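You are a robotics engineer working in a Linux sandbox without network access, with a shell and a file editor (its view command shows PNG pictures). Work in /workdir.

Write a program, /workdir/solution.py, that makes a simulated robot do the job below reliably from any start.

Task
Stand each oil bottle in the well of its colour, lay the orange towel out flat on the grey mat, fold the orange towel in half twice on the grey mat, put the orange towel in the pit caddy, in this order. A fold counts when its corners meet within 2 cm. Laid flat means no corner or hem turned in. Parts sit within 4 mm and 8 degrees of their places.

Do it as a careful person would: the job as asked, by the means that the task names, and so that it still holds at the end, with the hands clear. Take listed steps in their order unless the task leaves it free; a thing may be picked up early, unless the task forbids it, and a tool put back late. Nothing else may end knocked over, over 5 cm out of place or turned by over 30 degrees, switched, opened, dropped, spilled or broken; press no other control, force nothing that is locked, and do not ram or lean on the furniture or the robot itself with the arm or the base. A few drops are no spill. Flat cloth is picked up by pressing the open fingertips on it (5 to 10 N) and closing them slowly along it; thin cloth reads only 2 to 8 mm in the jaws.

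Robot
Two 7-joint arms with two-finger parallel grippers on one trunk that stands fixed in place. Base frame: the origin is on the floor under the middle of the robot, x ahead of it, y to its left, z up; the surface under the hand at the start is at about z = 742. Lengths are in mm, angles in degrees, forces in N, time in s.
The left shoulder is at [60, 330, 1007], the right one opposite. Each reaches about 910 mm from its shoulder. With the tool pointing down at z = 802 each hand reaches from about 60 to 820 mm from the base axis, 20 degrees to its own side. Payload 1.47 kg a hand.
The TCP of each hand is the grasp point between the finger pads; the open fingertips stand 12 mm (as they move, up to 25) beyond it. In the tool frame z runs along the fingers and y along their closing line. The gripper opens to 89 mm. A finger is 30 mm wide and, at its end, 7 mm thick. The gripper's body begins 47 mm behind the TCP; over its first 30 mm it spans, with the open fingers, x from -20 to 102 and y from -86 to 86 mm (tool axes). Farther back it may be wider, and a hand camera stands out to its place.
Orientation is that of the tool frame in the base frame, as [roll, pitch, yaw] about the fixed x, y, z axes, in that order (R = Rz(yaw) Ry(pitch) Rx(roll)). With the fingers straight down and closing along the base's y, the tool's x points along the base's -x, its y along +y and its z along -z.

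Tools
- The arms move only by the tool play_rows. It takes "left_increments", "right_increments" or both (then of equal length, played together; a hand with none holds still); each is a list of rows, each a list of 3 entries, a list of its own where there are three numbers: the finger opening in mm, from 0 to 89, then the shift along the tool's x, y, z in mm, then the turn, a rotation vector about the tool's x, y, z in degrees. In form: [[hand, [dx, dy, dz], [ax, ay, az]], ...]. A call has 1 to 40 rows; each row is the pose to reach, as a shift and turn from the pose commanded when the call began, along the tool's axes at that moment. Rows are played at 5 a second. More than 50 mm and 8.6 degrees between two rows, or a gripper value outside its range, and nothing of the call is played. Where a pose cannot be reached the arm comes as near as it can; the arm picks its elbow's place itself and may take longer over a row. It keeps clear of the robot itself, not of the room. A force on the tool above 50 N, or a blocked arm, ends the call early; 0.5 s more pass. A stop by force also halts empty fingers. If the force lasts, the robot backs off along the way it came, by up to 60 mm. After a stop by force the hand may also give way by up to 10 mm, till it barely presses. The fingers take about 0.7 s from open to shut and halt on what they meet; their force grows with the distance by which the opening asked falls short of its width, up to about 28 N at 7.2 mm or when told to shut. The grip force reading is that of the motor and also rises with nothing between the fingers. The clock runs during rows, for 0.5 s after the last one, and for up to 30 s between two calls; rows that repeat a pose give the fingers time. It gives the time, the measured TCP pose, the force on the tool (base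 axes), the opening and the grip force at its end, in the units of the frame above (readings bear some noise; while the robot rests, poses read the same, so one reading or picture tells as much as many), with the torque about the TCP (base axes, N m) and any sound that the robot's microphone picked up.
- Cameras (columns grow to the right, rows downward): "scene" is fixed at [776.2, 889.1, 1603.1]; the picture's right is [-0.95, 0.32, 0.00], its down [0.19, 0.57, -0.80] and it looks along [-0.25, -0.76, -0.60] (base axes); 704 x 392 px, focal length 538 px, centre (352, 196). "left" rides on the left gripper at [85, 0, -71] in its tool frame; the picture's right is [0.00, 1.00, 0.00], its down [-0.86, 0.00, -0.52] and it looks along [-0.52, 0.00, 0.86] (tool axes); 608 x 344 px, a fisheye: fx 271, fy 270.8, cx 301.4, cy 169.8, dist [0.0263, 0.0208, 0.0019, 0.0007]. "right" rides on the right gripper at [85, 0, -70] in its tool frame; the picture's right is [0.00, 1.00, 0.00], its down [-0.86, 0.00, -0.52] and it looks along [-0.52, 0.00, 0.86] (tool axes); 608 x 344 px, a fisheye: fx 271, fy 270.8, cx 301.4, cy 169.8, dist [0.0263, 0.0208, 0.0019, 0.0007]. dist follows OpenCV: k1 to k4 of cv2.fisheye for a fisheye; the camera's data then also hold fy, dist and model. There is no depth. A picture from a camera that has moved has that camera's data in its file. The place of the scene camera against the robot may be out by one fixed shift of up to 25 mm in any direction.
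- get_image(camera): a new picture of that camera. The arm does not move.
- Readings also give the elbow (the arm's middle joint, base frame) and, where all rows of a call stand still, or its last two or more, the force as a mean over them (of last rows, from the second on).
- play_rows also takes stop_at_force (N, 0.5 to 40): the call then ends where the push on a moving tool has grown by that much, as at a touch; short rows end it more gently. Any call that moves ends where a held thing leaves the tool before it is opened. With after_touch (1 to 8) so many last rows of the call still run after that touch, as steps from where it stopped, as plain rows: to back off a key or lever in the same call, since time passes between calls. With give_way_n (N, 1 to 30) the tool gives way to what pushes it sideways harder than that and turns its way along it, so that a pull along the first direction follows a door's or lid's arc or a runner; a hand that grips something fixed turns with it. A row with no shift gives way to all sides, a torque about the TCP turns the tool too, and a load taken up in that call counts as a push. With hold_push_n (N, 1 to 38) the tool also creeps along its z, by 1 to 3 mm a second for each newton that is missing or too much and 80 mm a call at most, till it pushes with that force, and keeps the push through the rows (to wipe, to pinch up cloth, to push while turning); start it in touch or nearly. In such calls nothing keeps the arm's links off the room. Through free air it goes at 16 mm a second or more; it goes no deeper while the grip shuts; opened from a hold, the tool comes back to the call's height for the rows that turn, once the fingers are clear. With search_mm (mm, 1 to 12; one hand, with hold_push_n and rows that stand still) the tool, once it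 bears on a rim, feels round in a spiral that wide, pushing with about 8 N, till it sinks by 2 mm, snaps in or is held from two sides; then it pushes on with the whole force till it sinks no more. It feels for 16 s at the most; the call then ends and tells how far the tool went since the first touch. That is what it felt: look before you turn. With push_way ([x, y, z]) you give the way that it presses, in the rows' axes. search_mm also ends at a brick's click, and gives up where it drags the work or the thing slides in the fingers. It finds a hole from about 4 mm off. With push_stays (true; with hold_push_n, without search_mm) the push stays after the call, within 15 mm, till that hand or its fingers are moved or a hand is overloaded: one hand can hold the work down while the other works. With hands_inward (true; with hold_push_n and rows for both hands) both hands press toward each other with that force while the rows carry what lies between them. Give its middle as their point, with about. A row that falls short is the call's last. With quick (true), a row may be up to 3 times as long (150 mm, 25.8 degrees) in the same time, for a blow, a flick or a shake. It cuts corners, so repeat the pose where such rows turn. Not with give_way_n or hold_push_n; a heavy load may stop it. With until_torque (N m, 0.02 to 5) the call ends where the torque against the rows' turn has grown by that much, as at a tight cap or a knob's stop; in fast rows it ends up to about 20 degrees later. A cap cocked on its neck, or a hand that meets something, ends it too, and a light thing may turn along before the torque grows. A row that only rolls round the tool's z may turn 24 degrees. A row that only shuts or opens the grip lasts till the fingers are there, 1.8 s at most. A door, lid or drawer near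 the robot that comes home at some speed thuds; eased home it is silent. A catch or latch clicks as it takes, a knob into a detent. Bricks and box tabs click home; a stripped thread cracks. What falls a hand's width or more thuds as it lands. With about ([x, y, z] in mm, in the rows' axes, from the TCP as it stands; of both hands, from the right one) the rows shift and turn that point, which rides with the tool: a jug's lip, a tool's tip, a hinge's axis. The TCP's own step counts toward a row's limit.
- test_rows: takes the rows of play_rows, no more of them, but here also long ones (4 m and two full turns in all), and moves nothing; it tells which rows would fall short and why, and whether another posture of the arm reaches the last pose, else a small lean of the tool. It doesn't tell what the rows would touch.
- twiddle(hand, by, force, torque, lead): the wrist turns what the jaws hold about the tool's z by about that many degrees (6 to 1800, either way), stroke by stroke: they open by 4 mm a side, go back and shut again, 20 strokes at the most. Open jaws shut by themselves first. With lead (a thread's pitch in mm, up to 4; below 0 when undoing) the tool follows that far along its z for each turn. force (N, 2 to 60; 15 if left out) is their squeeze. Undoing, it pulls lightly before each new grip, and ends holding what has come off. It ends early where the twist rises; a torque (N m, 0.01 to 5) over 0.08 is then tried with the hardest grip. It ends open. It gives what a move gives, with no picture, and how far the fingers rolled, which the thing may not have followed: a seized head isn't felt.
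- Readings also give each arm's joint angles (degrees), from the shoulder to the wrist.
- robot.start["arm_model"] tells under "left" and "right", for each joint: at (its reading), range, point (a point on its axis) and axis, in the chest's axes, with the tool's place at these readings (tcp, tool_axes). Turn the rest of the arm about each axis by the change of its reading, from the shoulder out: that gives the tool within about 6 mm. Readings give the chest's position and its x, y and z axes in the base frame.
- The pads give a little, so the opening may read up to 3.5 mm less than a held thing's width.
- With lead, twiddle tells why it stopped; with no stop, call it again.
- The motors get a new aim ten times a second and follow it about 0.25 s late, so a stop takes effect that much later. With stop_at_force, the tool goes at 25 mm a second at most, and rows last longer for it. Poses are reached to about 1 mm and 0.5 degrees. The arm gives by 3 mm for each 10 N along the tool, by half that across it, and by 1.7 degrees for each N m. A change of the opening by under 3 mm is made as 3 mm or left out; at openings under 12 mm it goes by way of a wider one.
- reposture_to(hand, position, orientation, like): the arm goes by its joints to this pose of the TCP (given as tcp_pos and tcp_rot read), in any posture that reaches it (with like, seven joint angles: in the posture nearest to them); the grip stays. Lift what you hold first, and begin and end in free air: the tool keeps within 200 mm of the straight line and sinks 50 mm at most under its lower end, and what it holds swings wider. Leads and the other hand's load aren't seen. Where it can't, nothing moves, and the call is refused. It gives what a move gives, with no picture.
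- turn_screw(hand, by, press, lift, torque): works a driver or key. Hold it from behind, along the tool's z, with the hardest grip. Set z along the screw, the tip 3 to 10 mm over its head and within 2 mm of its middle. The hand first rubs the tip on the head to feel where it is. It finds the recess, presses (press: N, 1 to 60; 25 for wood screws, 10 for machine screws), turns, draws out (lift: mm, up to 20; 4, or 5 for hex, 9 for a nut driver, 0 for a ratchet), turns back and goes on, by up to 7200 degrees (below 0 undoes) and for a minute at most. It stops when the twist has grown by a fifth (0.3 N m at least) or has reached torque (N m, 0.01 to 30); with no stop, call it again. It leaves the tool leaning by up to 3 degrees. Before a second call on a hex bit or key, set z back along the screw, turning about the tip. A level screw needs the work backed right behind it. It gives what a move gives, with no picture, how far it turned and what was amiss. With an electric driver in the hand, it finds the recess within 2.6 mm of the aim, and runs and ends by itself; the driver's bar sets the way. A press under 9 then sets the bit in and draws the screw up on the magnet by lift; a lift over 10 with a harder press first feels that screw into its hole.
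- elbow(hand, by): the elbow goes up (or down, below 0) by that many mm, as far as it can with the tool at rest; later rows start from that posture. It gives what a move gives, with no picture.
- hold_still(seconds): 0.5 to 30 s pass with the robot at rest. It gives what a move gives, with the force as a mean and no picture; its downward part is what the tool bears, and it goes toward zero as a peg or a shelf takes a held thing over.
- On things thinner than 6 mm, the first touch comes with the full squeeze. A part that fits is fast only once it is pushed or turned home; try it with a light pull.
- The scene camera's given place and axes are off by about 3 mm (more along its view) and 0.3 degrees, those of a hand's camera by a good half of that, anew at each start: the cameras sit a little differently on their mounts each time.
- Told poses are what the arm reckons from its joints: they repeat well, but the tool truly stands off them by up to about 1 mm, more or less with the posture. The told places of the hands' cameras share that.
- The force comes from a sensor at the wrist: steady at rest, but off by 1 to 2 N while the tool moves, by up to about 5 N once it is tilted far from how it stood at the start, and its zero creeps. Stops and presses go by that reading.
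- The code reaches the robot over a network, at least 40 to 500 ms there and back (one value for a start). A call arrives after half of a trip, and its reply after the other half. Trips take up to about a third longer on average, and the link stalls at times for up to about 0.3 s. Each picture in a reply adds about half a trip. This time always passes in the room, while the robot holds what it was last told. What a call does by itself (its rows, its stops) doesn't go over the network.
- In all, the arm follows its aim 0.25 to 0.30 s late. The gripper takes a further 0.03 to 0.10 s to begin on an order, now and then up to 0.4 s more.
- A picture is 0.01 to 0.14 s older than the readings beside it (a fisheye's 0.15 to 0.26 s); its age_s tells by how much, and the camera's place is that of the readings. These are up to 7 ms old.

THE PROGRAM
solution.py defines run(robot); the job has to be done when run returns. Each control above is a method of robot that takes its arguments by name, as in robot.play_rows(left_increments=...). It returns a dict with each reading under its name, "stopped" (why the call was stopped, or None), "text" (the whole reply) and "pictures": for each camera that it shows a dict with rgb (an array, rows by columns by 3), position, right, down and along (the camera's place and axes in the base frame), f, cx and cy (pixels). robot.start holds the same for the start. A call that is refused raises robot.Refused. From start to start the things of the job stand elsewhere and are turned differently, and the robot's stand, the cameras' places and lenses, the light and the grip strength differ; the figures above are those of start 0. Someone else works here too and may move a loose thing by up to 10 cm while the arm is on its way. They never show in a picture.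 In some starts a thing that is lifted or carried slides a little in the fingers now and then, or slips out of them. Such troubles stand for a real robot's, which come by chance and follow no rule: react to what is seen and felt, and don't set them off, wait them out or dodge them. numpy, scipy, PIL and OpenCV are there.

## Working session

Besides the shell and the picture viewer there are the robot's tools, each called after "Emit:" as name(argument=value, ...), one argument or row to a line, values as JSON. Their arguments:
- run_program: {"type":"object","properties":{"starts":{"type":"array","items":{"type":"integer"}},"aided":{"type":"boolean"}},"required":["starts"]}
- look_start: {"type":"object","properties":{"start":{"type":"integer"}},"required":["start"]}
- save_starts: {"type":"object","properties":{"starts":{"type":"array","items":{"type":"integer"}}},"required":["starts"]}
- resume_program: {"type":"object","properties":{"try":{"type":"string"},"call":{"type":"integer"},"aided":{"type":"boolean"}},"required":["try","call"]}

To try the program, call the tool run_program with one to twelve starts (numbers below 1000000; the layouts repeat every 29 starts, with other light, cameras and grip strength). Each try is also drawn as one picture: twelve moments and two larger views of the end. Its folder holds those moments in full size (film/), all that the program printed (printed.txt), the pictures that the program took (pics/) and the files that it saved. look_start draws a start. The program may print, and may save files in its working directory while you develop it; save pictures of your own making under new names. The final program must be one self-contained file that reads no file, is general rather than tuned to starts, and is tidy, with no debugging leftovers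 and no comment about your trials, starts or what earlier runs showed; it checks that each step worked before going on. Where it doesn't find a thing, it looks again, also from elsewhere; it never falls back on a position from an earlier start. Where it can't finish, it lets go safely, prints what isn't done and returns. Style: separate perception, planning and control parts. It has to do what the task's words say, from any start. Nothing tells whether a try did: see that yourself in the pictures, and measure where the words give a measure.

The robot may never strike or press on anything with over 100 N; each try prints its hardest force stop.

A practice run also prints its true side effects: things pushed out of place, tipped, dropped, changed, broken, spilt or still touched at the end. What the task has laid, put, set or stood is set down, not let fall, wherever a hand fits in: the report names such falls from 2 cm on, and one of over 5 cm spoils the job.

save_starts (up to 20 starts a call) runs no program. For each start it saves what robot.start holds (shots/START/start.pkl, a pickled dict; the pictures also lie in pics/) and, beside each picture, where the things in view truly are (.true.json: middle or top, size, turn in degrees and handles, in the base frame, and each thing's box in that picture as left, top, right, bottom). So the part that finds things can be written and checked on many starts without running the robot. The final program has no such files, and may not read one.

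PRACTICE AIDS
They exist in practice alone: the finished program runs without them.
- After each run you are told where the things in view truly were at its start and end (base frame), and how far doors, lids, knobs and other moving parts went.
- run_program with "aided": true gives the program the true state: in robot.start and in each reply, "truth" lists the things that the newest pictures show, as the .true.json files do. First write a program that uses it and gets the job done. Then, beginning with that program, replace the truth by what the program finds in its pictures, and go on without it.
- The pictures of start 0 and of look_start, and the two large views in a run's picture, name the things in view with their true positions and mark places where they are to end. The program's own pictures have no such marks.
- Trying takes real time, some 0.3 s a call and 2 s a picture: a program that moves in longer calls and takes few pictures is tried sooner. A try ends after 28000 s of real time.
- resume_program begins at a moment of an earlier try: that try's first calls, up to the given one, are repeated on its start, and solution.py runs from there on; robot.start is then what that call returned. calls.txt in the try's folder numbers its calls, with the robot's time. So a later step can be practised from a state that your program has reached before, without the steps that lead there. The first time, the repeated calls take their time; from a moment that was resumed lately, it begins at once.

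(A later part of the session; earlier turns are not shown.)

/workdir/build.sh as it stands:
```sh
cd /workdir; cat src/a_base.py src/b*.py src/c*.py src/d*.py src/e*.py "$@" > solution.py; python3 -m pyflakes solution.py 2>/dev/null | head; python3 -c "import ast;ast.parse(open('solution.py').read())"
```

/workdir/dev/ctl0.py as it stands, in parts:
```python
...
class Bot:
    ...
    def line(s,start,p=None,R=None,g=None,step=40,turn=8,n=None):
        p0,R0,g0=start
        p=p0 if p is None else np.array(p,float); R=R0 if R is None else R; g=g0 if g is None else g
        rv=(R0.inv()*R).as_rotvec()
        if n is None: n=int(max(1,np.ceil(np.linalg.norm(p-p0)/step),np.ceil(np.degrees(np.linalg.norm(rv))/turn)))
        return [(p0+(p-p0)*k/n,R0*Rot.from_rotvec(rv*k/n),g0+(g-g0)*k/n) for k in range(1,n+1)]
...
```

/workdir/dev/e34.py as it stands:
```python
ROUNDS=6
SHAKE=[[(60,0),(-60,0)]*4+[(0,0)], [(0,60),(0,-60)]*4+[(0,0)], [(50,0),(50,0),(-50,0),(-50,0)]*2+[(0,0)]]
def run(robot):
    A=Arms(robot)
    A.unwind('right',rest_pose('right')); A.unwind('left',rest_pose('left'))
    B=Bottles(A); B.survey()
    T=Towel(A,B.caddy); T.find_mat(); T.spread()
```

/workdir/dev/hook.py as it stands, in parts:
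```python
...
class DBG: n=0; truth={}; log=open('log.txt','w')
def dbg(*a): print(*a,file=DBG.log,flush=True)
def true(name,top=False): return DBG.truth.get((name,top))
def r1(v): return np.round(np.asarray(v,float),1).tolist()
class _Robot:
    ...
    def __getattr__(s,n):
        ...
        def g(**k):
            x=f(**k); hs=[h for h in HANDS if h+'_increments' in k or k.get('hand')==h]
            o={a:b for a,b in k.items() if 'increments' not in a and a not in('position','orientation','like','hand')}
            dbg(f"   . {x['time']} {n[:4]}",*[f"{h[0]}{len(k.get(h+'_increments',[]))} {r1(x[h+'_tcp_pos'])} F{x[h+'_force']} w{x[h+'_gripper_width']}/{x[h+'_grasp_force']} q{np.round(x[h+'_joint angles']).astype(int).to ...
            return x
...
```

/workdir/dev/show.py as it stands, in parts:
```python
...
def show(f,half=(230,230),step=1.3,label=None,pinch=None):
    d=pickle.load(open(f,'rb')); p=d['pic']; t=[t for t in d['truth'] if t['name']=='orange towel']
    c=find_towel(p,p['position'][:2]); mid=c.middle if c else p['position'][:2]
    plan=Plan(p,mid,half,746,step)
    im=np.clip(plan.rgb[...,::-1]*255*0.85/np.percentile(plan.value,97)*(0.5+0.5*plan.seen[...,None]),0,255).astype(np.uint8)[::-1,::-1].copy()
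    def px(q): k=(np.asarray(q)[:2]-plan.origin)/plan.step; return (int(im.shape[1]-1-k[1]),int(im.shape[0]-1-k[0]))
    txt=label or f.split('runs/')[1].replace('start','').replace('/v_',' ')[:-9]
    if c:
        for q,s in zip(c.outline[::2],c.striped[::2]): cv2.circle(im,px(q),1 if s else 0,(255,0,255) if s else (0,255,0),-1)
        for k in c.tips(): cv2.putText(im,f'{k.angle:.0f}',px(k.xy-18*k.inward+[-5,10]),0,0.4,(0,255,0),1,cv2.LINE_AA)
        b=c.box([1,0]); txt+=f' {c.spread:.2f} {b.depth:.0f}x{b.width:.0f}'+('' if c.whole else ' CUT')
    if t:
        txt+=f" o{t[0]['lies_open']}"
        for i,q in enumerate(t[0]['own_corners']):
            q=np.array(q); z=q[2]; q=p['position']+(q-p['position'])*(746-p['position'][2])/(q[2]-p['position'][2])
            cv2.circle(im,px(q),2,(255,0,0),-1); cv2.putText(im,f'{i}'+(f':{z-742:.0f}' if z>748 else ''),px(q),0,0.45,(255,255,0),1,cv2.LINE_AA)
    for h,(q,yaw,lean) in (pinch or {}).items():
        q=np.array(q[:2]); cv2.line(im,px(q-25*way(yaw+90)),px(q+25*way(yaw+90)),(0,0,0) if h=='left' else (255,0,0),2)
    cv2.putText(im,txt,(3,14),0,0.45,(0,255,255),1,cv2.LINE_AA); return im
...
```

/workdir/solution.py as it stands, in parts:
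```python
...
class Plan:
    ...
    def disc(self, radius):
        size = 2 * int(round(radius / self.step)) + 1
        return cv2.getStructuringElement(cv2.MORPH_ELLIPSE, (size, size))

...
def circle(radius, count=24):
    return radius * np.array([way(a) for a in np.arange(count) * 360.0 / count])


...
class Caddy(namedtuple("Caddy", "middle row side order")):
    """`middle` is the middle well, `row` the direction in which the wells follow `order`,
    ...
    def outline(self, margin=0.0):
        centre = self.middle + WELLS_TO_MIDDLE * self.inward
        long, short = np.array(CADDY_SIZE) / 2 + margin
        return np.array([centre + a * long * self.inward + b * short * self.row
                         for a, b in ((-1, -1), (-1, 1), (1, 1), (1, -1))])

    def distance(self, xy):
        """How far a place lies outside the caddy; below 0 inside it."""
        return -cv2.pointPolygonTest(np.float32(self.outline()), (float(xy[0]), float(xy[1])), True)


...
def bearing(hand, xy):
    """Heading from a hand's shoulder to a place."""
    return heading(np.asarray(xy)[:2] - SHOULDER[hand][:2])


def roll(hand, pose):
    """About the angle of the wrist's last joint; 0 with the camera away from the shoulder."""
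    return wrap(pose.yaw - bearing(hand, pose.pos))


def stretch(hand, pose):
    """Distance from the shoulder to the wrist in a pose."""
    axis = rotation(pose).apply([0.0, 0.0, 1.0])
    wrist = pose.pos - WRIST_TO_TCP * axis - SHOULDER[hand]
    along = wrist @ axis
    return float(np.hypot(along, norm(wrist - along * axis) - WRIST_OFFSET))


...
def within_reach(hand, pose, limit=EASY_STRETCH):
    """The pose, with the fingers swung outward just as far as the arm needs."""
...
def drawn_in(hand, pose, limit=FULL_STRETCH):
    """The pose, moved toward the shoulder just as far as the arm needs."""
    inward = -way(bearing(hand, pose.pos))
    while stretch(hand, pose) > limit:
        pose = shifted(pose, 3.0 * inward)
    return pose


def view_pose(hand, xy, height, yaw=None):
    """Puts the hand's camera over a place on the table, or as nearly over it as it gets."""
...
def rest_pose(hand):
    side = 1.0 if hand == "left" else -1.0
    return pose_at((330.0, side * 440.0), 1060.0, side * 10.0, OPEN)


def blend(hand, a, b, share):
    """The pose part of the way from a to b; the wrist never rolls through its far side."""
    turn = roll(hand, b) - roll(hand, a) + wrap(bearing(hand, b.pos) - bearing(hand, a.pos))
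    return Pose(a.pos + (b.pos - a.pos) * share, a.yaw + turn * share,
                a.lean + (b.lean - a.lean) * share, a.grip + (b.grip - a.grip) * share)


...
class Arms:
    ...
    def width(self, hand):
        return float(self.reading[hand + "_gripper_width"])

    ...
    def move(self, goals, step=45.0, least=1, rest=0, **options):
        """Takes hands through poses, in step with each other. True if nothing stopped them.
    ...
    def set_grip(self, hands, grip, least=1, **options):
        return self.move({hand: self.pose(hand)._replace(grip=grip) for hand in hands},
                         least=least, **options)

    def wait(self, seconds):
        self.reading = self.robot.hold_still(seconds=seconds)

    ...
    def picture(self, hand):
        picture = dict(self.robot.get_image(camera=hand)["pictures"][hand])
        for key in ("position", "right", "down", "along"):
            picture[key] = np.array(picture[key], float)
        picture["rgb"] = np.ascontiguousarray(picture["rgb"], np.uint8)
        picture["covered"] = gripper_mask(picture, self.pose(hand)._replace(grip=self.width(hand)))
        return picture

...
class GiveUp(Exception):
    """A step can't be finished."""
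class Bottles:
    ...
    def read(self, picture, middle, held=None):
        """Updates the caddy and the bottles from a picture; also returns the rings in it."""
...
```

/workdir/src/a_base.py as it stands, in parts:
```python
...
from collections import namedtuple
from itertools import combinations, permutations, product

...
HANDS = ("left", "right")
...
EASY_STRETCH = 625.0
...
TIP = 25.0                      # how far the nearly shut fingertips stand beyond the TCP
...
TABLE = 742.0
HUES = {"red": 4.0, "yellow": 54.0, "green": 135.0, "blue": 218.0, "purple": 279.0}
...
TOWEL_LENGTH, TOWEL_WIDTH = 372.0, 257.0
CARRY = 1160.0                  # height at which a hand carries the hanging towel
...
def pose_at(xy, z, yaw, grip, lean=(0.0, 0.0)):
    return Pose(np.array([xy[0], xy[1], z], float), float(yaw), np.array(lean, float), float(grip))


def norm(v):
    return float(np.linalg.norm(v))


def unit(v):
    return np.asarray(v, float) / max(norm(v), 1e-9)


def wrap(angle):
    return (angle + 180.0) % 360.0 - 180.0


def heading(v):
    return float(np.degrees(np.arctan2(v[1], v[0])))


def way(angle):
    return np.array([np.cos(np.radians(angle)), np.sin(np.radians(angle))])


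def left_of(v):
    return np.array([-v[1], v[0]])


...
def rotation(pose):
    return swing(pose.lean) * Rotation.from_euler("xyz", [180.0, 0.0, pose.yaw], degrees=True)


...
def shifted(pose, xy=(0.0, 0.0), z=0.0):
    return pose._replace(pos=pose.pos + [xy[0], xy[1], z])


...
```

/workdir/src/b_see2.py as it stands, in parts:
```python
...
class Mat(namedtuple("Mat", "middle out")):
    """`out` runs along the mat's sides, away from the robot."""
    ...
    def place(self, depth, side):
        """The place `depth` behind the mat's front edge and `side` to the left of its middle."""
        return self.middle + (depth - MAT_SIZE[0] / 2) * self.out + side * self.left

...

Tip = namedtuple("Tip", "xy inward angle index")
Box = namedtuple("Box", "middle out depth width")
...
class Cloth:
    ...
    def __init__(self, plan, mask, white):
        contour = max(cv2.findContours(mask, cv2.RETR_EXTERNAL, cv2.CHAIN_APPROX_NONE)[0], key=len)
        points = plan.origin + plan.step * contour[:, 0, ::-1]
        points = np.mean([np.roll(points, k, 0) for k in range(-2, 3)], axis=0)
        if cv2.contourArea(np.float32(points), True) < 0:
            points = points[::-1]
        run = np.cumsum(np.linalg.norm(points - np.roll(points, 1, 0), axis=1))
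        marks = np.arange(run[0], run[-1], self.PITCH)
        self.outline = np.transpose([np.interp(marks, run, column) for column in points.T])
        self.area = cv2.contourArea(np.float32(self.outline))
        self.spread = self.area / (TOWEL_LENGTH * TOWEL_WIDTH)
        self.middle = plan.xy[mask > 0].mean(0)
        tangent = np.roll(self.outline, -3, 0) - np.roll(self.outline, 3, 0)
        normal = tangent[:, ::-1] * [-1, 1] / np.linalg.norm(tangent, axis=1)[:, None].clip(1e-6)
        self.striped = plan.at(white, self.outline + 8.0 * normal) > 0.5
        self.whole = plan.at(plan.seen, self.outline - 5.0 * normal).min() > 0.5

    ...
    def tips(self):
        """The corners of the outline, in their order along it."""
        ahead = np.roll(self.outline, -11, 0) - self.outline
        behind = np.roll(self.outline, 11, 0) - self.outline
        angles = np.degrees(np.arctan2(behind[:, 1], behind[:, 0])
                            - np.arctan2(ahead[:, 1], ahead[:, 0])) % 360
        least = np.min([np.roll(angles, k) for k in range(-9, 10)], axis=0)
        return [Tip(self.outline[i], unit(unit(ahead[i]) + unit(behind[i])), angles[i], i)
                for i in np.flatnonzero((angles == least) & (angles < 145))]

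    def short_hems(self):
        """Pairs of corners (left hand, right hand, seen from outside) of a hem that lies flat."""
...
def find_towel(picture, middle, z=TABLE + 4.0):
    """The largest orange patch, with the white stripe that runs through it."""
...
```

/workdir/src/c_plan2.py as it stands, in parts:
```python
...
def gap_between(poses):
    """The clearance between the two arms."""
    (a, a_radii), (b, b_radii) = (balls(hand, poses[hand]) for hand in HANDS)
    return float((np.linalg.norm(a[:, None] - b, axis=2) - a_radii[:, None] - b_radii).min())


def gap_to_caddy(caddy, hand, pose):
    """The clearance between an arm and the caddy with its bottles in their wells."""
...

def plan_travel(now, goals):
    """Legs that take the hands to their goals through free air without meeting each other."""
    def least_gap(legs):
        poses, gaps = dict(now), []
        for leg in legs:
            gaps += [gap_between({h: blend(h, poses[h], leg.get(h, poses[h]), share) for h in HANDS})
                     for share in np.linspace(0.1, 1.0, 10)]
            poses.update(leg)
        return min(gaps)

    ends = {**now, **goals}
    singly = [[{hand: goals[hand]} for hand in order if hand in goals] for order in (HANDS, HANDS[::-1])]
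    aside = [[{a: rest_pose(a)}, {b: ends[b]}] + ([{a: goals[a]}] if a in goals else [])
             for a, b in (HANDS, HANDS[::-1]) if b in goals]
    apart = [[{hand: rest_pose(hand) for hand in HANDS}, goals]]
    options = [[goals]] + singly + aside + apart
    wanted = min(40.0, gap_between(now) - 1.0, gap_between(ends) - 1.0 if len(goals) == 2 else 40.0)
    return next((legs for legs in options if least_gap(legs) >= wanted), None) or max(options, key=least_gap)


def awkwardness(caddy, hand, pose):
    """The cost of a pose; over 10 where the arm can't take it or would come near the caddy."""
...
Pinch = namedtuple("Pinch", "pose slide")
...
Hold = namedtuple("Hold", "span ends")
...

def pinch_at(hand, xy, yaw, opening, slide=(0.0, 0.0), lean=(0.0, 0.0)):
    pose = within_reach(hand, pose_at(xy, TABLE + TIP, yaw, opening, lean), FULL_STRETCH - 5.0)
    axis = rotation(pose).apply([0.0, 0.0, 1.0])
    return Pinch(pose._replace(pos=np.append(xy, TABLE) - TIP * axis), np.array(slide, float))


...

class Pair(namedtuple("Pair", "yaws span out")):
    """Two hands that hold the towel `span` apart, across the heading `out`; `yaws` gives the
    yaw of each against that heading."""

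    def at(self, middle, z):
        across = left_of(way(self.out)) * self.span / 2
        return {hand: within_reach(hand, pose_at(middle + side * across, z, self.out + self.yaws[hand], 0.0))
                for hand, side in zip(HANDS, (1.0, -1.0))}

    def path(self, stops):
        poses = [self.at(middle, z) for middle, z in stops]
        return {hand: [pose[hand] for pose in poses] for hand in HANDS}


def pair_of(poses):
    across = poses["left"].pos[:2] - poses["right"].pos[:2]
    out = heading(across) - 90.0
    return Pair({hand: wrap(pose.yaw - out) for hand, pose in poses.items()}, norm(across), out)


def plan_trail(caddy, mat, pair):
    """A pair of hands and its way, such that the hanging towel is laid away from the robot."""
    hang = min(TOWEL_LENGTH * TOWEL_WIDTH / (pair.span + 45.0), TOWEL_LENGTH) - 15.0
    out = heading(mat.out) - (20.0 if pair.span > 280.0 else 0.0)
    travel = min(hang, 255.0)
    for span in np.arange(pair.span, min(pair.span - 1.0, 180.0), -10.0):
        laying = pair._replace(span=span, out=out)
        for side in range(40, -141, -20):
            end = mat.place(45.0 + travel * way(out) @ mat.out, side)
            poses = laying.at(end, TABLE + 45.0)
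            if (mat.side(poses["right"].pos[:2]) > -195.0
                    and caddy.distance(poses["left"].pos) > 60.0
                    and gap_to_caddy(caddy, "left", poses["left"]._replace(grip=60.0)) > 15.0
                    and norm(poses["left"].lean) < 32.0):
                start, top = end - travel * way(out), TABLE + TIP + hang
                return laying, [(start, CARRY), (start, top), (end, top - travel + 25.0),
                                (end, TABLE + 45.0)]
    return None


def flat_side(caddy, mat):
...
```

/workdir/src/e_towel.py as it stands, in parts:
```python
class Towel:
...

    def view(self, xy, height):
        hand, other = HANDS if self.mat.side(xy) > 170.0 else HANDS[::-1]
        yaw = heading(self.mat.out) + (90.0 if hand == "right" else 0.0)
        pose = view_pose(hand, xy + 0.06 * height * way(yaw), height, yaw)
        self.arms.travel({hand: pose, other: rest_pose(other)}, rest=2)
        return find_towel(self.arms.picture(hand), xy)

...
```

View /workdir/pics/m.png

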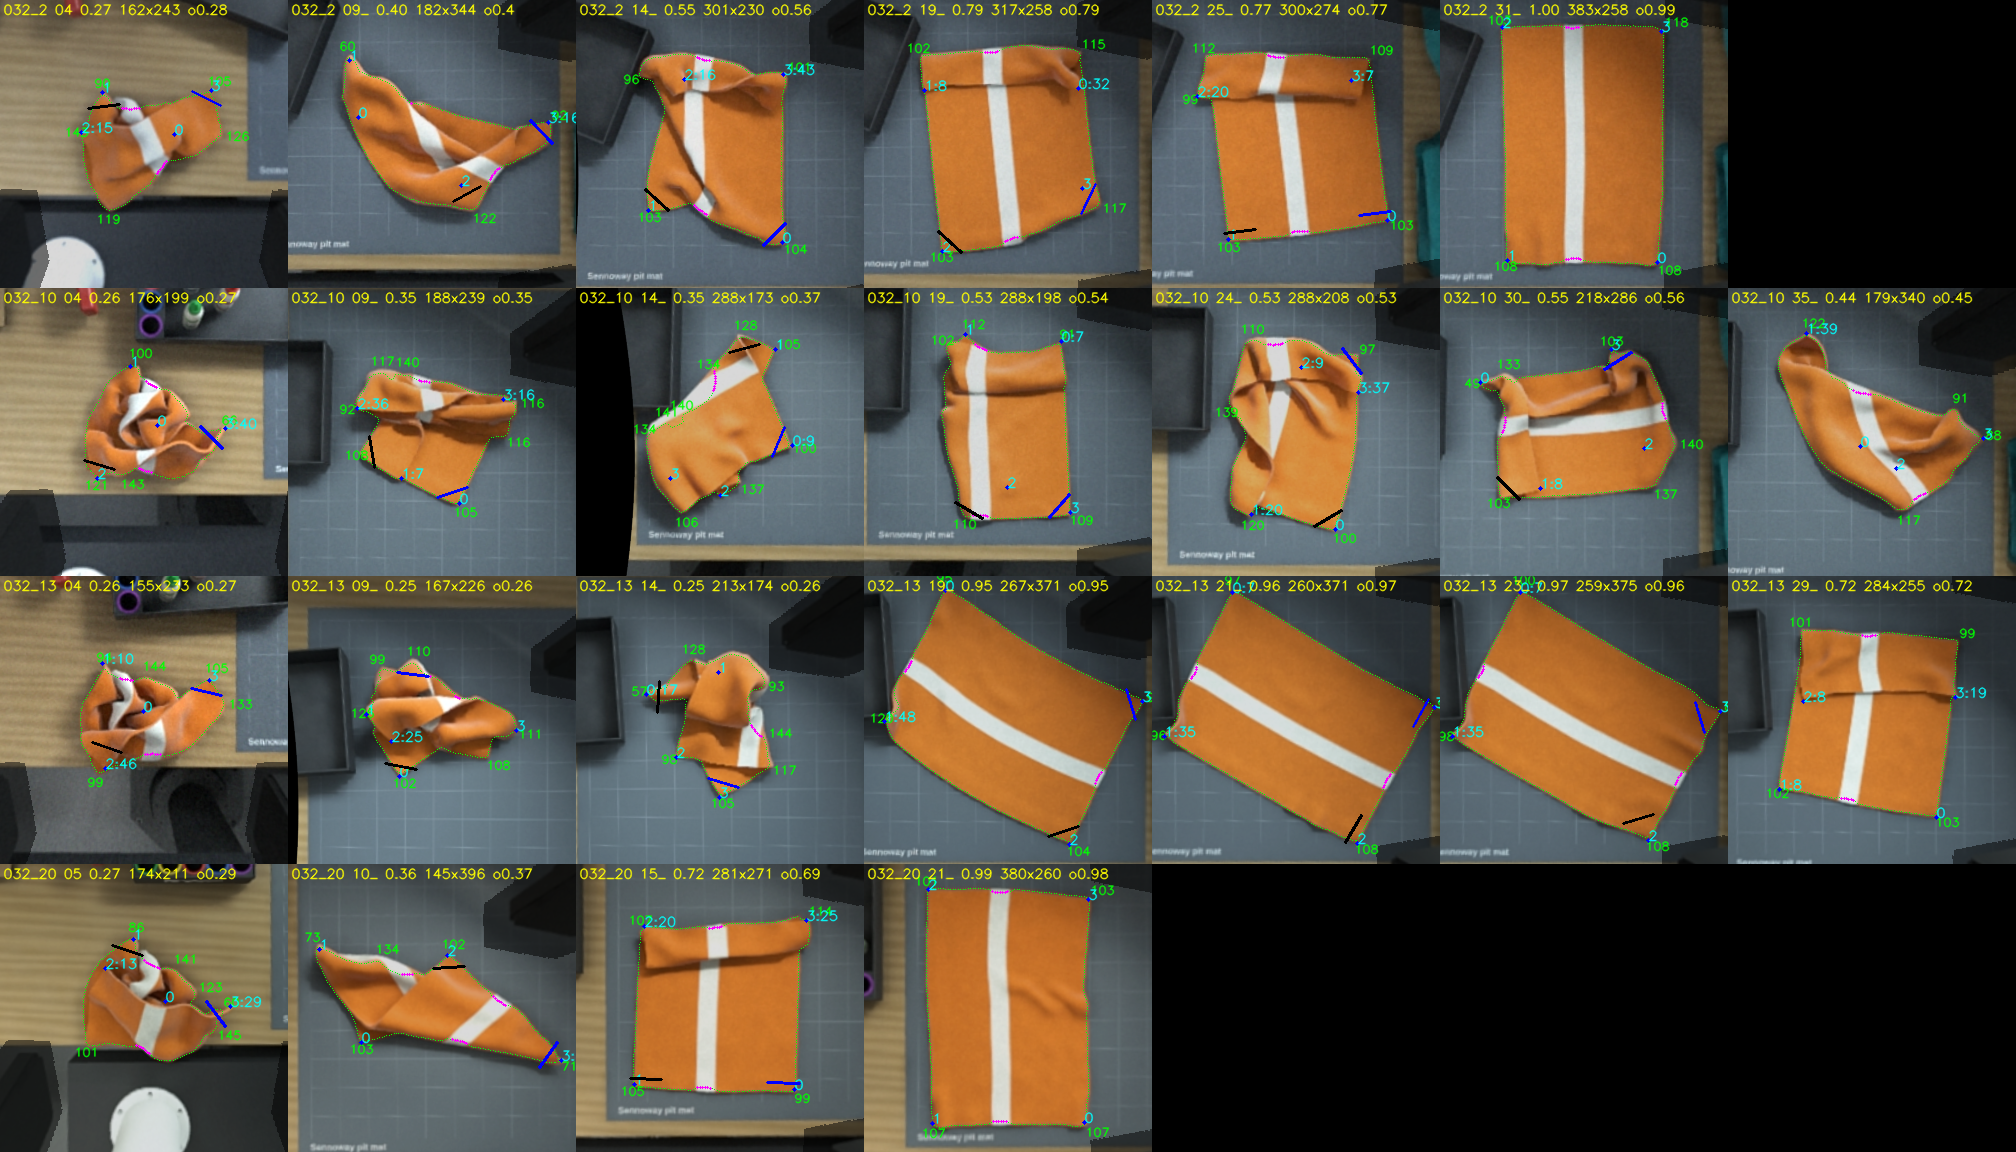

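```bash
cd /workdir && sed -n '/^pic 9 /,/^pic 10 /p' runs/032_start10/log.txt | cut -c1-215 | head -7; grep -h "limit at" runs/032_start1[03]/log.txt | sed 's/.*stopped in/stopped in/' | cut -c1-200; sed -n '/^pic 9 /,/^pic 10 /p' runs/032_start13/log.txt | grep -v tips | cut -c1-215 | head -6;  sed -n '/^pic 19 /,/^pic 22 /p' runs/032_start13/log.txt | grep "PINCH\|hold_push\|stop_at" | cut -c1-330; grep -h "q\[" runs/032_start10/log.txt | grep -o "play l[0-9]* \[[^]]*\] F[^q]*q\[[^]]*\]" | sed 's/F\[.*q/q/' | head -30 | tail -22
```

```text
pic 9 right [[417, -241, 744], [457, -148, 749], [561, -85, 778], [580, -308, 758]] 0.35
flat? 188 239 0.349 [26.3, 41.3, 6.6, 46.9]
tips [([417.8, -236.0], 103), ([526.5, -315.0], 117), ([572.5, -331.0], 116), ([623.2, -151.2], 144), ([624.7, -107.8], 118), ([573.3, -75.1], 91), ([497.0, -83.8], 107)] -2.1
PINCH {'left': ([499.9, -101.6, 767.0], 99, [0.0, -0.0]), 'right': ([434.7, -230.0, 767.0], 19, [0.0, 0.0])}
   . 94.1 play l13 [499.0, -102.4, 967.7] F[-0.2, 0.0, 0.1] w55.5/0.1 q[-96, -45, 117, 75, 39, 82, 123] r13 [434.5, -229.1, 967.1] F[0.6, -0.4, 0.1] w55.2/0.0 q[-2, -16, 16, 133, 5, 63, -9]   
   . 95.9 play l4 [499.8, -100.3, 825.8] F[-0.3, 0.9, -0.3] w55.5/0.1 q[-96, -52, 124, 87, 46, 66, 118] r4 [435.1, -230.4, 826.5] F[0.0, -0.8, 0.2] w55.2/0.1 q[-3, -2, 18, 145, 1, 37, -5]   
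   . 99.8 play l15 [500.8, -102.1, 768.4] F[0.2, -0.1, 1.5] w55.5/0.7 q[-97, -58, 127, 87, 51, 61, 117] {'stop_at_force': 2.5} stopped in row 15 (left hand): the force on the tool changed by as much as was asked; th
stopped in row 38 (left hand): the force on the tool passed its limit at 60 N (the readings are from after the stop) (hand on the other arm); the commanded pose is now the measured one 
stopped in row 5 (right hand): the force on the tool passed its limit at 73 N (the readings are from after the stop) (hand on the other arm); the commanded pose is now the measured one 
stopped in row 4 (right hand): the force on the tool passed its limit at 54 N (the readings are from after the stop) (hand on the other arm); the commanded pose is now the measured one 
stopped in row 4 (left hand): the force on the tool passed its limit at 53 N (the readings are from after the stop) (hand on the other arm); the commanded pose is now the measured one  left hand out o
pic 9 right [[594, -115, 744], [693, -62, 747], [644, -105, 767], [668, -303, 744]] 0.26
flat? 168 226 0.252 [30.0, 25.8, 88.8, 28.3]
PINCH {'left': ([609.1, -118.1, 765.8], -10, [17.7, -3.2]), 'right': ([756.3, -137.0, 766.8], 353, [1.4, 7.6])}
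   . 94.3 play l15 [612.7, -115.9, 966.4] F[1.6, 4.4, 0.1] w55.6/0.0 q[20, 42, 34, 68, -36, 63, 48] r15 [731.2, -147.3, 966.4] F[-1.1, -5.0, 0.2] w56.4/0.0 q[3, 52, 23, 43, -11, 84, 26]   
   . 96.6 play l4 [606.8, -118.5, 827.9] F[0.0, -0.3, 0.3] w55.6/0.1 q[21, 50, 30, 78, -44, 48, 55] r4 [755.3, -134.2, 827.5] F[-0.1, -0.5, -0.1] w56.4/0.1 q[5, 63, 21, 46, -13, 70, 25]   
   . 100.1 play l15 [608.5, -118.0, 768.3] F[-0.3, -0.4, 0.9] w55.6/0.7 q[22, 55, 27, 77, -46, 43, 58] {'stop_at_force': 2.5} stopped in row 14 (left hand): the force on the tool changed by as much as was asked; the
PINCH {'left': ([419.4, -310.8, 766.8], 19, [3.9, -7.0]), 'right': ([623.0, -419.4, 767.0], 286, [0.0, 0.0])}
   . 232.9 play l15 [419.4, -311.4, 769.9] F[0.0, 0.0, 1.6] w55.6/0.1 q[-99, -73, 132, 51, 51, 65, 62] {'stop_at_force': 2.5} stopped in row 14 (left hand): the force on the tool changed by as much as was asked; the commanded pose now lies on the row's line, as far along as the tool got 
   . 236.5 play r15 [623.9, -418.8, 766.7] F[-0.6, -0.1, 1.8] w55.6/1.1 q[-36, 39, 30, 103, -27, 45, 82] {'stop_at_force': 2.5} stopped in row 15 (right hand): the force on the tool changed by as much as was asked; the commanded pose now lies on the row's line, as far along as the tool got 
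   . 237.8 play l3 [419.4, -311.6, 769.1] F[-0.7, 1.1, 5.7] w55.9/1.3 q[-99, -73, 132, 50, 51, 65, 62] r3 [623.9, -419.1, 765.9] F[-1.2, 0.1, 6.5] w55.9/1.6 q[-36, 39, 30, 103, -27, 45, 82] {'hold_push_n': 7.0}  
   . 252.6 play l6 [420.4, -312.2, 768.3] F[0.4, 1.5, 6.6] w0.0/1.7 q[-99, -73, 132, 50, 51, 64, 62] r6 [622.9, -420.0, 769.3] F[-1.9, -0.5, 6.6] w7.7/2.7 q[-36, 39, 30, 103, -26, 45, 82] {'hold_push_n': 7.0}  
PINCH {'left': ([422.9, -318.4, 766.6], 60, [4.9, -8.7]), 'right': ([608.2, -426.7, 767.0], 60, [0.0, 0.0])}
   . 276.4 play l15 [423.0, -319.0, 772.8] F[0.2, -0.2, 1.7] w42.0/0.0 q[-96, -77, 122, 50, 62, 67, 101] {'stop_at_force': 2.5} stopped in row 13 (left hand): the force on the tool changed by as much as was asked; the commanded pose now lies on the row's line, as far along as the tool got 
   . 279.8 play r15 [608.0, -426.8, 769.6] F[0.2, -0.4, 1.8] w42.3/0.4 q[-53, 45, 49, 105, -44, 51, -43] {'stop_at_force': 2.5} stopped in row 14 (right hand): the force on the tool changed by as much as was asked; the commanded pose now lies on the row's line, as far along as the tool got 
   . 281.1 play l3 [423.4, -319.7, 772.1] F[-0.2, 1.5, 5.4] w42.3/0.5 q[-96, -77, 122, 49, 62, 67, 101] r3 [608.2, -427.1, 768.7] F[-1.6, -0.7, 6.1] w42.8/1.4 q[-52, 45, 49, 105, -44, 51, -43] {'hold_push_n': 7.0}  
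   . 283.0 play l6 [436.8, -328.0, 769.5] F[-1.1, 0.7, 4.2] w0.0/9.5 q[-103, -81, 122, 38, 62, 69, 105] r6 [597.0, -419.3, 769.7] F[1.4, -1.3, 6.2] w7.7/6.2 q[-53, 43, 50, 108, -44, 50, -42] {'hold_push_n': 7.0}  
play l6 [292.4, 300.9, 772.7] q[-4, -21, 16, 176, 14, 25, -19]
play l7 [291.1, 300.1, 939.2] q[-5, -51, 11, 161, 9, 70, -18]
play l19 [381.6, -115.5, 1158.0] q[26, 26, 46, 57, -20, 104, 34]
play l40 [381.3, -109.5, 1157.7] q[24, 25, 47, 59, -18, 103, 33]
play l3 [381.8, -119.6, 1159.7] q[26, 27, 46, 56, -20, 104, 34]
play l9 [380.5, -120.4, 1160.6] q[27, 27, 45, 56, -19, 104, 34]
play l9 [381.0, -119.9, 1160.3] q[28, 27, 44, 55, -19, 104, 34]
play l9 [379.9, -119.9, 1161.0] q[28, 26, 45, 56, -19, 104, 34]
play l7 [316.2, -112.1, 1159.9] q[20, 15, 51, 72, -12, 98, 37]
play l26 [571.9, -110.6, 788.7] q[21, 58, 33, 67, -31, 64, 25]
play l3 [571.7, -110.6, 786.8] q[22, 58, 33, 66, -31, 64, 25]
play l6 [572.0, -110.0, 936.4] q[24, 51, 34, 53, -26, 83, 21]
play l16 [331.9, 441.5, 1058.9] q[-30, -36, 5, 134, 3, 83, -16]
play l13 [499.0, -102.4, 967.7] q[-96, -45, 117, 75, 39, 82, 123]
play l4 [499.8, -100.3, 825.8] q[-96, -52, 124, 87, 46, 66, 118]
play l15 [500.8, -102.1, 768.4] q[-97, -58, 127, 87, 51, 61, 117]
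play l3 [501.4, -102.5, 766.8] q[-98, -58, 127, 87, 51, 61, 116]
play l6 [500.4, -105.1, 770.0] q[-98, -58, 127, 87, 51, 61, 116]
play l7 [498.8, -105.5, 936.3] q[-96, -47, 118, 78, 41, 79, 122]
play l40 [434.0, -112.8, 1170.7] q[-109, -26, 138, 56, 28, 99, -31]
play l40 [396.5, -22.7, 1163.4] q[-70, -10, 107, 81, 11, 95, 108]
play l16 [381.4, 14.4, 1160.7] q[-70, 6, 119, 88, -5, 95, 175]
```

```bash
cd /workdir && python3 - <<'EOF'
s=open('src/b_see2.py').read()
s=s.replace("        self.whole = ","        self.stripe = plan.xy[cv2.erode(np.uint8(white), plan.disc(3.0)) > 0]\n        self.whole = ")
a=s.index("        self.striped = "); b=s.index("        self.stripe = ")
s=s[:a]+s[b:]
s=s.replace('"xy inward angle index"','"xy inward angle to_stripe index"').replace("angles[i], i)","angles[i],\n                    np.linalg.norm(self.stripe - self.outline[i], axis=1).min(initial=200.0), i)")
open('src/b_see2.py','w').write(s)

s=open('src/c_plan2.py').read()
a=s.index("def plan_travel"); b=s.index("    ends = {**now")
s=s[:a]+'''def least_gap(start, legs):
    """The least clearance between the arms on their way through poses."""
    poses, gaps = dict(start), []
    for leg in legs:
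        gaps += [gap_between({h: blend(h, poses[h], leg.get(h, poses[h]), share) for h in HANDS})
                 for share in np.linspace(0.125, 1.0, 8)]
        poses.update(leg)
    return min(gaps)


def plan_travel(now, goals):
    """Legs that take the hands to their goals through free air without meeting each other."""
'''+s[b:]
s=s.replace("    return next((legs for legs in options if least_gap(legs) >= wanted), None) or max(options, key=least_gap)\n",
"    return max(options, key=lambda legs: min(least_gap(now, legs), wanted))\n")
a=s.index("def pinch_at(")
s=s[:a]+'''class Pair(namedtuple("Pair", "yaws span out")):
    """Two hands that hold the towel `span` apart, across the heading `out`; `yaws` gives the
    yaw of each against that heading."""

    def at(self, middle, z):
        across = left_of(way(self.out)) * self.span / 2
        return {hand: within_reach(hand, pose_at(middle + side * across, z, self.out + self.yaws[hand], 0.0))
                for hand, side in zip(HANDS, (1.0, -1.0))}


def pair_of(poses):
    across = poses["left"].pos[:2] - poses["right"].pos[:2]
    out = heading(across) - 90.0
    return Pair({hand: wrap(pose.yaw - out) for hand, pose in poses.items()}, norm(across), out)


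def middle_of(poses):
    return np.mean([pose.pos[:2] for pose in poses.values()], axis=0)


def pinch_at(hand, xy, yaw, opening, slide=(0.0, 0.0), pitch=0.0):
    """A pinch with both fingertips on the table: for reach, it may only tip about its closing line."""
    outward = np.sign(way(yaw) @ way(bearing(hand, xy)))
    for extra in range(0, 31, 2):
        tilt = np.clip(pitch + outward * extra, -30.0, 30.0)
        pose = pose_at(xy + np.clip(0.6 * tilt, -7.0, 7.0) * way(yaw), TABLE, yaw, opening, tilt * way(yaw))
        pose = pose._replace(pos=pose.pos - rotation(pose).apply([0.0, 0.0, TIP]))
        if stretch(hand, pose) < EASY_STRETCH:
            break
    return Pinch(pose, np.array(slide, float))


def approach(pinches):
    """The poses from which the hands come down on the cloth."""
    return {hand: drawn_in(hand, shifted(pinch.pose, z=150.0)) for hand, pinch in pinches.items()}


def plan_lift(mat, poses, side):
    """Legs that lift the towel with both hands and bring it over the front of the mat."""
    pair, middle, front = pair_of(poses), middle_of(poses), mat.place(110.0, side)
    raised = {hand: drawn_in(hand, shifted(pose, z=170.0)._replace(grip=0.0)) for hand, pose in poses.items()}
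    square = pair._replace(out=heading(mat.out))
    return [raised, square.at((middle + front) / 2, CARRY), square.at(front, CARRY)]


def can_lift(caddy, mat, pinches, slant=-20.0):
    """Whether both hands can pinch, lift and lay without meeting or winding a wrist round."""
    poses = {hand: pinch.pose for hand, pinch in pinches.items()}
    legs = [poses] + plan_lift(mat, poses, min(flat_side(caddy, mat), 0.0))
    legs.append(pair_of(poses)._replace(out=heading(mat.out) + slant).at(mat.place(300.0, -60.0), TABLE + 50.0))
    rolls = np.array([[roll(hand, leg[hand]) for hand in HANDS] for leg in legs])
    return (np.abs(rolls).max() < 152.0 and np.abs(np.diff(rolls, axis=0)).max() < 150.0
            and least_gap(approach(pinches), legs) > 18.0)


def tip_pinches(caddy, mat, hand, tip, inset):
    """Ways in which a hand can straddle a tip of the towel, with their costs."""
    xy, opening = tip.xy + inset * tip.inward, 38.0 + inset
    for _ in range(12):
        if mat.depth(xy) - abs(left_of(tip.inward) @ mat.out) * opening / 2 < -12.0:
            xy, opening = xy + 3.0 * tip.inward, min(opening + 5.0, 86.0)
    moved = norm(xy - tip.xy) - inset
    options = [pinch_at(hand, xy, heading(tip.inward) + turn, opening, pitch=pitch)
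               for turn in (0.0, 180.0) for pitch in (0.0, 18.0, -18.0)]
    return [(awkwardness(caddy, hand, pinch.pose) + moved / 20.0, pinch) for pinch in options]


def doubt(tip):
    """True corners are mostly sharp, and the stripe runs far from them."""
    return max(tip.angle - 98.0, 0.0) / 14.0 + 2.0 * np.clip((60.0 - tip.to_stripe) / 30.0, 0.0, 1.0)


def promise(tips, last):
    """How likely two tips are the ends of a short hem; the more so, the higher.

    After a hold across a diagonal or a long hem, a corner that was held and one that hung down
    share a short hem; after any other hold, the two that hung down do.
    """
    span, doubts = norm(tips[0].xy - tips[1].xy), np.array([doubt(tip) for tip in tips])
    if last is None:
        return -doubts.sum() + span / 100.0
    held = np.array([min(norm(tip.xy - end) for end in last.ends) < 75.0 for tip in tips])
    if last.span > 300.0:
        doubts[held] = doubts[held].clip(0.0, 0.5)
        return -doubts.sum() - 4.0 * (held.sum() != 1) - np.clip((span - 262.0) / 12.0, 0.0, 1.5)
    return -doubts.sum() - 1.5 * held.sum() - max(200.0 - span, 0.0) / 40.0


def plan_tips(caddy, mat, cloth, last, inset):
    """Pinches for both hands on the two most promising tips that they can take together."""
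    tips = cloth.tips()
    options = {hand: [tip_pinches(caddy, mat, hand, tip, inset) for tip in tips] for hand in HANDS}
    plans = [(0.6 * (cost + more) - promise((tips[i], tips[j]), last), {"left": left, "right": right})
             for i, j in permutations(range(len(tips)), 2)
             if (tips[i].xy - tips[j].xy) @ mat.left > -20.0 and norm(tips[i].xy - tips[j].xy) > 125.0
             for (cost, left), (more, right) in product(options["left"][i], options["right"][j])]
    for cost, plan in sorted(plans, key=lambda entry: entry[0]):
        if cost < 7.0 and gap_between({h: p.pose for h, p in plan.items()}) > 18.0 and can_lift(caddy, mat, plan):
            dbg('tips',[(r1(t.xy),round(t.angle)) for t in tips],round(cost,1))
            return plan
    return None


def plan_tip(caddy, mat, cloth, inset):
    """A pinch for one hand on the likeliest corner."""
    options = [(doubt(tip) + cost + (hand == "left"), {hand: pinch}) for tip in cloth.tips() for hand in HANDS
               for cost, pinch in tip_pinches(caddy, mat, hand, tip, inset)]
    options += [(6.0 + awkwardness(caddy, hand, pinch.pose), {hand: pinch}) for hand in HANDS
                for pinch in (pinch_at(hand, cloth.middle, yaw, 60.0) for yaw in range(0, 360, 45))]
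    return min(options, key=lambda entry: entry[0])[1]


def plan_hem(caddy, mat, cloth):
    """Pinches on the corners of a short hem that lies flat and faces the robot."""
    for left, right in cloth.short_hems():
        across = unit(left - right)
        inward = -left_of(across)
        plan = {hand: pinch_at(hand, corner + 13.0 * inward + 20.0 * along, heading(inward), 42.0, 16.0 * along)
                for hand, corner, along in (("left", left, -across), ("right", right, across))}
        if (inward @ mat.out > 0.3 and min(mat.depth(left), mat.depth(right)) > -15.0
                and all(awkwardness(caddy, hand, plan[hand].pose) < 3.0 for hand in HANDS)
                and can_lift(caddy, mat, plan, 0.0)):
            return plan
    return None


def plan_trail(caddy, mat, pair):
    """Legs that draw the hanging towel away from the robot, so that its free end trails."""
    hang = min(TOWEL_LENGTH * TOWEL_WIDTH / (pair.span + 45.0), TOWEL_LENGTH) - 15.0
    out = heading(mat.out) - (20.0 if pair.span > 300.0 else 0.0)
    low, options = TABLE + 45.0, []
    for span, depth, side in product(np.arange(pair.span, min(pair.span - 1.0, 230.0), -25.0),
                                     (310.0, 280.0, 250.0), range(40, -121, -20)):
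        laying, end = pair._replace(span=span, out=out), mat.place(depth, side)
        poses = laying.at(end, low)
        faults = (-195.0 - mat.side(poses["right"].pos[:2]), 60.0 - caddy.distance(poses["left"].pos),
                  15.0 - gap_to_caddy(caddy, "left", poses["left"]._replace(grip=60.0)),
                  norm(poses["left"].lean) - 32.0, 18.0 - gap_between(poses))
        options.append((max(0.0, *faults), len(options), laying, end))
        if not options[-1][0]:
            break
    laying, end = min(options)[2:]
    travel = (mat.depth(end) - 20.0) / (way(out) @ mat.out)
    start, touch = end - travel * way(out), TABLE + TIP + hang
    half = max(touch - 0.4 * travel, low + 0.45 * (touch - low))
    stops = [(start, CARRY), (start, touch + 10.0), (start + 0.55 * (end - start), half),
             (end, max(half - 0.55 * travel, low + 10.0)), (end, low)]
    return [laying.at(*stop) for stop in stops]


def plan_draw(mat, hand, pose):
    """Legs in which one hand lifts the towel and draws it out along the front of the mat."""
    toward = -1.0 if hand == "right" else 1.0
    middle = 10.0 if hand == "right" else 50.0
    stops = [(pose.pos[:2], max(pose.pos[2], TABLE + 200.0)), (mat.place(70.0, middle - 170.0 * toward), CARRY + 20.0),
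             (mat.place(90.0, middle + 160.0 * toward), TABLE + 120.0), (mat.place(90.0, middle + 170.0 * toward), TABLE + 45.0)]
    wrist = np.clip(roll(hand, pose), -120.0, 120.0)
    return [{hand: within_reach(hand, pose_at(xy, z, bearing(hand, xy) + wrist, 0.0))} for xy, z in stops]


def flat_side(caddy, mat):
    """How far to the left of the mat's middle the flat towel can lie, clear of the caddy."""
    for side in range(70, -91, -5):
        hem = np.linspace(*(mat.place(depth, side + TOWEL_WIDTH / 2) for depth in (45.0, 420.0)), 20)
        if min(caddy.distance(xy) for xy in hem) > 30.0:
            break
    return float(side)


'''
open('src/c_plan2.py','w').write(s)

s=open('src/e_towel.py').read()
a=s.index("    def view(self")
s='''class Slipped(Exception):
    """The towel has left a hand."""


'''+s[:a]+'''    def view(self, xy, height, turn=0.0):
        hand, other = HANDS if self.mat.side(xy) > 170.0 else HANDS[::-1]
        yaw = heading(self.mat.out) + (turn if hand == "right" else -turn)
        pose = view_pose(hand, xy + (0.0 if turn else 0.09 * height) * way(yaw), height, yaw)
        self.arms.travel({hand: pose, other: rest_pose(other)}, rest=2)
        return find_towel(self.arms.picture(hand), xy)

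    def look(self, xy, height=480.0):
        """Finds the whole towel: near xy if it is there, else on the mat or beside it."""
        places = [xy] + [self.mat.place(*p) for p in ((200.0, 0.0), (100.0, 400.0), (150.0, 250.0))]
        for xy in places:
            cloth = self.view(xy, height)
            for more, turn in ((40.0, 0.0), (60.0, 90.0)):
                if cloth and not cloth.whole:
                    cloth = self.view(cloth.middle, height + more, turn)
            if cloth and cloth.whole:
                self.cloth = cloth
                return cloth
            height = 480.0
        raise GiveUp("the towel was not found")

    def held(self, hand):
        return self.arms.grip[hand] == 0.0 and self.arms.width(hand) > 1.5

    def pinch(self, pinches, force=7.0):
        """Presses the open fingertips on the cloth and shuts them. True if all hands hold it."""
        arms = self.arms
        poses = {hand: pinch.pose for hand, pinch in pinches.items()}
        arms.travel({**{hand: rest_pose(hand) for hand in HANDS}, **approach(pinches)})
        arms.move({hand: shifted(pose, z=60.0) for hand, pose in poses.items()})
        for hand, pose in poses.items():
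            arms.move({hand: shifted(pose, z=-12.0)}, step=5.0, stop_at_force=2.5)
        arms.move({hand: arms.pose(hand) for hand in poses}, least=3, hold_push_n=force)
        shut = {hand: shifted(arms.pose(hand), pinch.slide)._replace(grip=0.0)
                for hand, pinch in pinches.items()}
        for _ in range(4):
            if arms.move(shut, least=6, hold_push_n=force):
                break
            arms.grip.update({hand: arms.width(hand) for hand in shut})
        if all(self.held(hand) and arms.width(hand) < 30.0 for hand in pinches):
            return True
        self.let_go(list(pinches))
        return False

    def carry(self, legs, step=20.0):
        """Moves the towel leg by leg, and makes sure after each that it is still held."""
        for leg in legs:
            for _ in range(3):
                arrived = self.arms.move(leg, step=step)
                if not all(self.held(hand) for hand in leg):
                    raise Slipped
                if arrived:
                    break

    def let_go(self, hands, opening=56.0):
        self.arms.set_grip(hands, opening, least=3)
        self.arms.move({hand: drawn_in(hand, shifted(self.arms.pose(hand), z=150.0)) for hand in hands}, step=25.0)

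    def poses(self):
        return {hand: self.arms.pose(hand) for hand in HANDS}

    def hang(self, side):
        """Lifts the towel to the mat's front and draws it taut; returns the pair of hands."""
        self.carry(plan_lift(self.mat, self.poses(), side), step=30.0)
        pair, front = pair_of(self.poses()), middle_of(self.poses())
        self.arms.move(pair._replace(span=440.0).at(front, CARRY), step=3.0, stop_at_force=2.0)
        if not all(map(self.held, HANDS)):
            raise Slipped
        return pair._replace(span=max(pair_of(self.poses()).span - 6.0, pair.span), out=heading(self.mat.out))

    def trail(self, pair):
        """Lays the hanging towel away from the robot, so that its free end comes to lie near."""
        legs = plan_trail(self.caddy, self.mat, pair)
        self.carry(legs)
        hold = Hold(pair.span, [pose.pos[:2] for pose in self.poses().values()])
        self.let_go(HANDS)
        return hold, (middle_of(legs[0]) + 2 * middle_of(legs[-1])) / 3

    def draw(self):
        """Lays down whatever one hand still holds, drawn out long."""
        holding = sorted(filter(self.held, HANDS), key=self.arms.width)[:1]
        free = [hand for hand in HANDS if hand not in holding]
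        self.arms.set_grip(free, 56.0, least=3)
        self.arms.move({hand: drawn_in(hand, shifted(self.arms.pose(hand), z=60.0)) for hand in free})
        self.arms.travel({hand: rest_pose(hand) for hand in free})
        for hand in holding:
            with suppress(Slipped):
                self.carry(plan_draw(self.mat, hand, self.arms.pose(hand)), step=25.0)
            self.let_go([hand])
        return None, self.mat.place(110.0, 20.0)

    def lay(self, pair, side):
        """Lays the towel that hangs by a short hem toward the robot."""
        stops = ((380.0, 1135.0), (290.0, 1040.0), (100.0, 855.0), (20.0, 784.0), (0.0, 772.0))
        legs = [pair.at(self.mat.place(45.0 + depth, side), z) for depth, z in stops]
        self.carry(legs[:1], step=30.0)
        self.arms.wait(1.0)
        self.carry(legs[1:])
        self.let_go(HANDS, 44.0)
        far = [self.mat.place(420.0, side + s * TOWEL_WIDTH / 2) for s in (-1, 1)]
        return Hold(pair.span, far), self.mat.place(230.0, side)

    def is_flat(self):
        box = self.cloth.box(self.mat.out)
        corners = [box.middle + a * box.depth / 2 * box.out + b * box.width / 2 * left_of(box.out)
                   for a in (-1, 1) for b in (-1, 1)]
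        gaps = [np.linalg.norm(self.cloth.outline - corner, axis=1).min() for corner in corners]
        dbg('flat?', round(box.depth), round(box.width), round(self.cloth.spread, 3), r1(gaps))
        return box.depth > 360 and box.width > 245 and self.cloth.spread > 0.96 and max(gaps) < 16

    def spread(self):
        last, xy, inset = None, self.mat.place(100.0, 400.0), 18.0
        for turn in range(ROUNDS):
            cloth = self.look(xy)
            print(f'[{DBG.n}] {cloth.spread:.2f}', end=' ')
            if self.is_flat():
                print('FLAT'); return
            side = flat_side(self.caddy, self.mat)
            hem = plan_hem(self.caddy, self.mat, cloth)
            pinches = (hem or plan_tips(self.caddy, self.mat, cloth, last, inset)
                       or plan_tip(self.caddy, self.mat, cloth, inset))
            oc = np.array(true('orange towel')['own_corners'])[:, :2]
            for h, p in pinches.items():
                d = np.linalg.norm(oc - p.pose.pos[:2], axis=1); print(d.argmin() if d.min() < 50 else 'x', end='')
            dbg('PINCH', {h: (r1(p.pose.pos), round(p.pose.yaw), r1(p.pose.lean)) for h, p in pinches.items()})
            if not self.pinch(pinches):
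                print(' missed;', end=' ')
                xy, inset = cloth.middle, min(inset + 8.0, 42.0)
                continue
            inset = 18.0; print('(%.0f,%.0f)' % tuple(self.arms.width(h) for h in HANDS), end='')
            try:
                pair = self.hang(min(side, 0.0)) if len(pinches) == 2 else None
                print('H' if hem else '', pair and round(pair.span), end='; ')
                if pair is None or pair.span < 160.0:
                    last, xy = self.draw()
                elif hem and pair.span < 240.0:
                    last, xy = self.lay(pair, side)
                else:
                    last, xy = self.trail(pair)
            except Slipped:
                print('SLIP', end='; ')
                last, xy = self.draw()
        print(f'{self.look(xy).spread:.2f}', self.is_flat())


'''
open('src/e_towel.py','w').write(s)
s=open('src/a_base.py').read()
s=s.replace("from itertools","from contextlib import suppress\nfrom itertools")
open('src/a_base.py','w').write(s)
s=open('dev/hook.py').read()
s=s.replace("""q{np.round(x[h+'_joint angles']).astype(int).tolist()}\"""","""q{np.round(x[h+'_joint angles']).astype(int).tolist()} e{np.int32(x[h+'_elbow']).tolist()}\"""")
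s=s.replace("x['stopped'] or ''","(x['stopped'] or '').replace('the commanded pose','')[:150]")
open('dev/hook.py','w').write(s)
s=open('dev/show.py').read()
s=s.replace("for q,s in zip(c.outline[::2],c.striped[::2]): cv2.circle(im,px(q),1 if s else 0,(255,0,255) if s else (0,255,0),-1)","for q in c.outline[::2]: cv2.circle(im,px(q),0,(0,255,0),-1)")
open('dev/show.py','w').write(s)
EOF
sed -i 's/^ROUNDS=6/ROUNDS=9/; /^SHAKE/d' dev/e34.py; sh build.sh dev/e34.py dev/hook.py; cat > dev/dry.py <<'EOF'
import sys,glob,pickle,os,time; sys.path.insert(0,'/workdir'); os.chdir('/tmp')
from solution import *
d=pickle.load(open(sorted(glob.glob('/workdir/runs/028_start1/v_*'))[-1],'rb')); p=d['pic']
c=find_towel(p,p['position'][:2]); mat=Mat(np.array([465.,-255]),way(0)); cad=Caddy(np.array([603.,115]),way(14),-1,tuple(HUES))
t=time.time(); print(plan_tips(cad,mat,c,Hold(410,[np.array([470,-200]),np.array([470,-460])]),18),time.time()-t, plan_hem(cad,mat,c),flat_side(cad,mat))
t=time.time(); L=plan_trail(cad,mat,Pair({'left':0,'right':0},410,0)); print(L[-1],time.time()-t)
P=plan_tip(cad,mat,c,18); print(P, plan_draw(mat,*[(h,p.pose) for h,p in P.items()][0])[-1])
t=time.time(); print(len(plan_travel(L[-1],{h:rest_pose(h) for h in HANDS})),time.time()-t)
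EOF
python3 dev/dry.py
```

```text
{'left': Pinch(pose=Pose(pos=array([ 367.50629873, -205.05167742,  767.        ]), yaw=-24.96923447829617, lean=array([ 0., -0.]), grip=56.0), slide=array([0., 0.])), 'right': Pinch(pose=Pose(pos=array([ 494.32277288, -495.17582114,  767.        ]), yaw=318.74777052800584, lean=array([ 0., -0.]), grip=56.0), slide=array([0., 0.]))} 0.1083216667175293 None -55.0
{'left': Pose(pos=array([ 516.73787042, -181.09380154,  787.        ]), yaw=-20.0, lean=array([0., 0.]), grip=0.0), 'right': Pose(pos=array([ 419.26212958, -448.90619846,  787.        ]), yaw=-20.0, lean=array([0., 0.]), grip=0.0)} 0.06318259239196777
{'right': Pinch(pose=Pose(pos=array([ 478.70560221, -157.05462236,  767.        ]), yaw=35.78778001488311, lean=array([0., 0.]), grip=56.0), slide=array([0., 0.]))} {'right': Pose(pos=array([ 308., -415.,  787.]), yaw=-5.573916646105385, lean=array([0., 0.]), grip=0.0)}
1 0.010881900787353516
```

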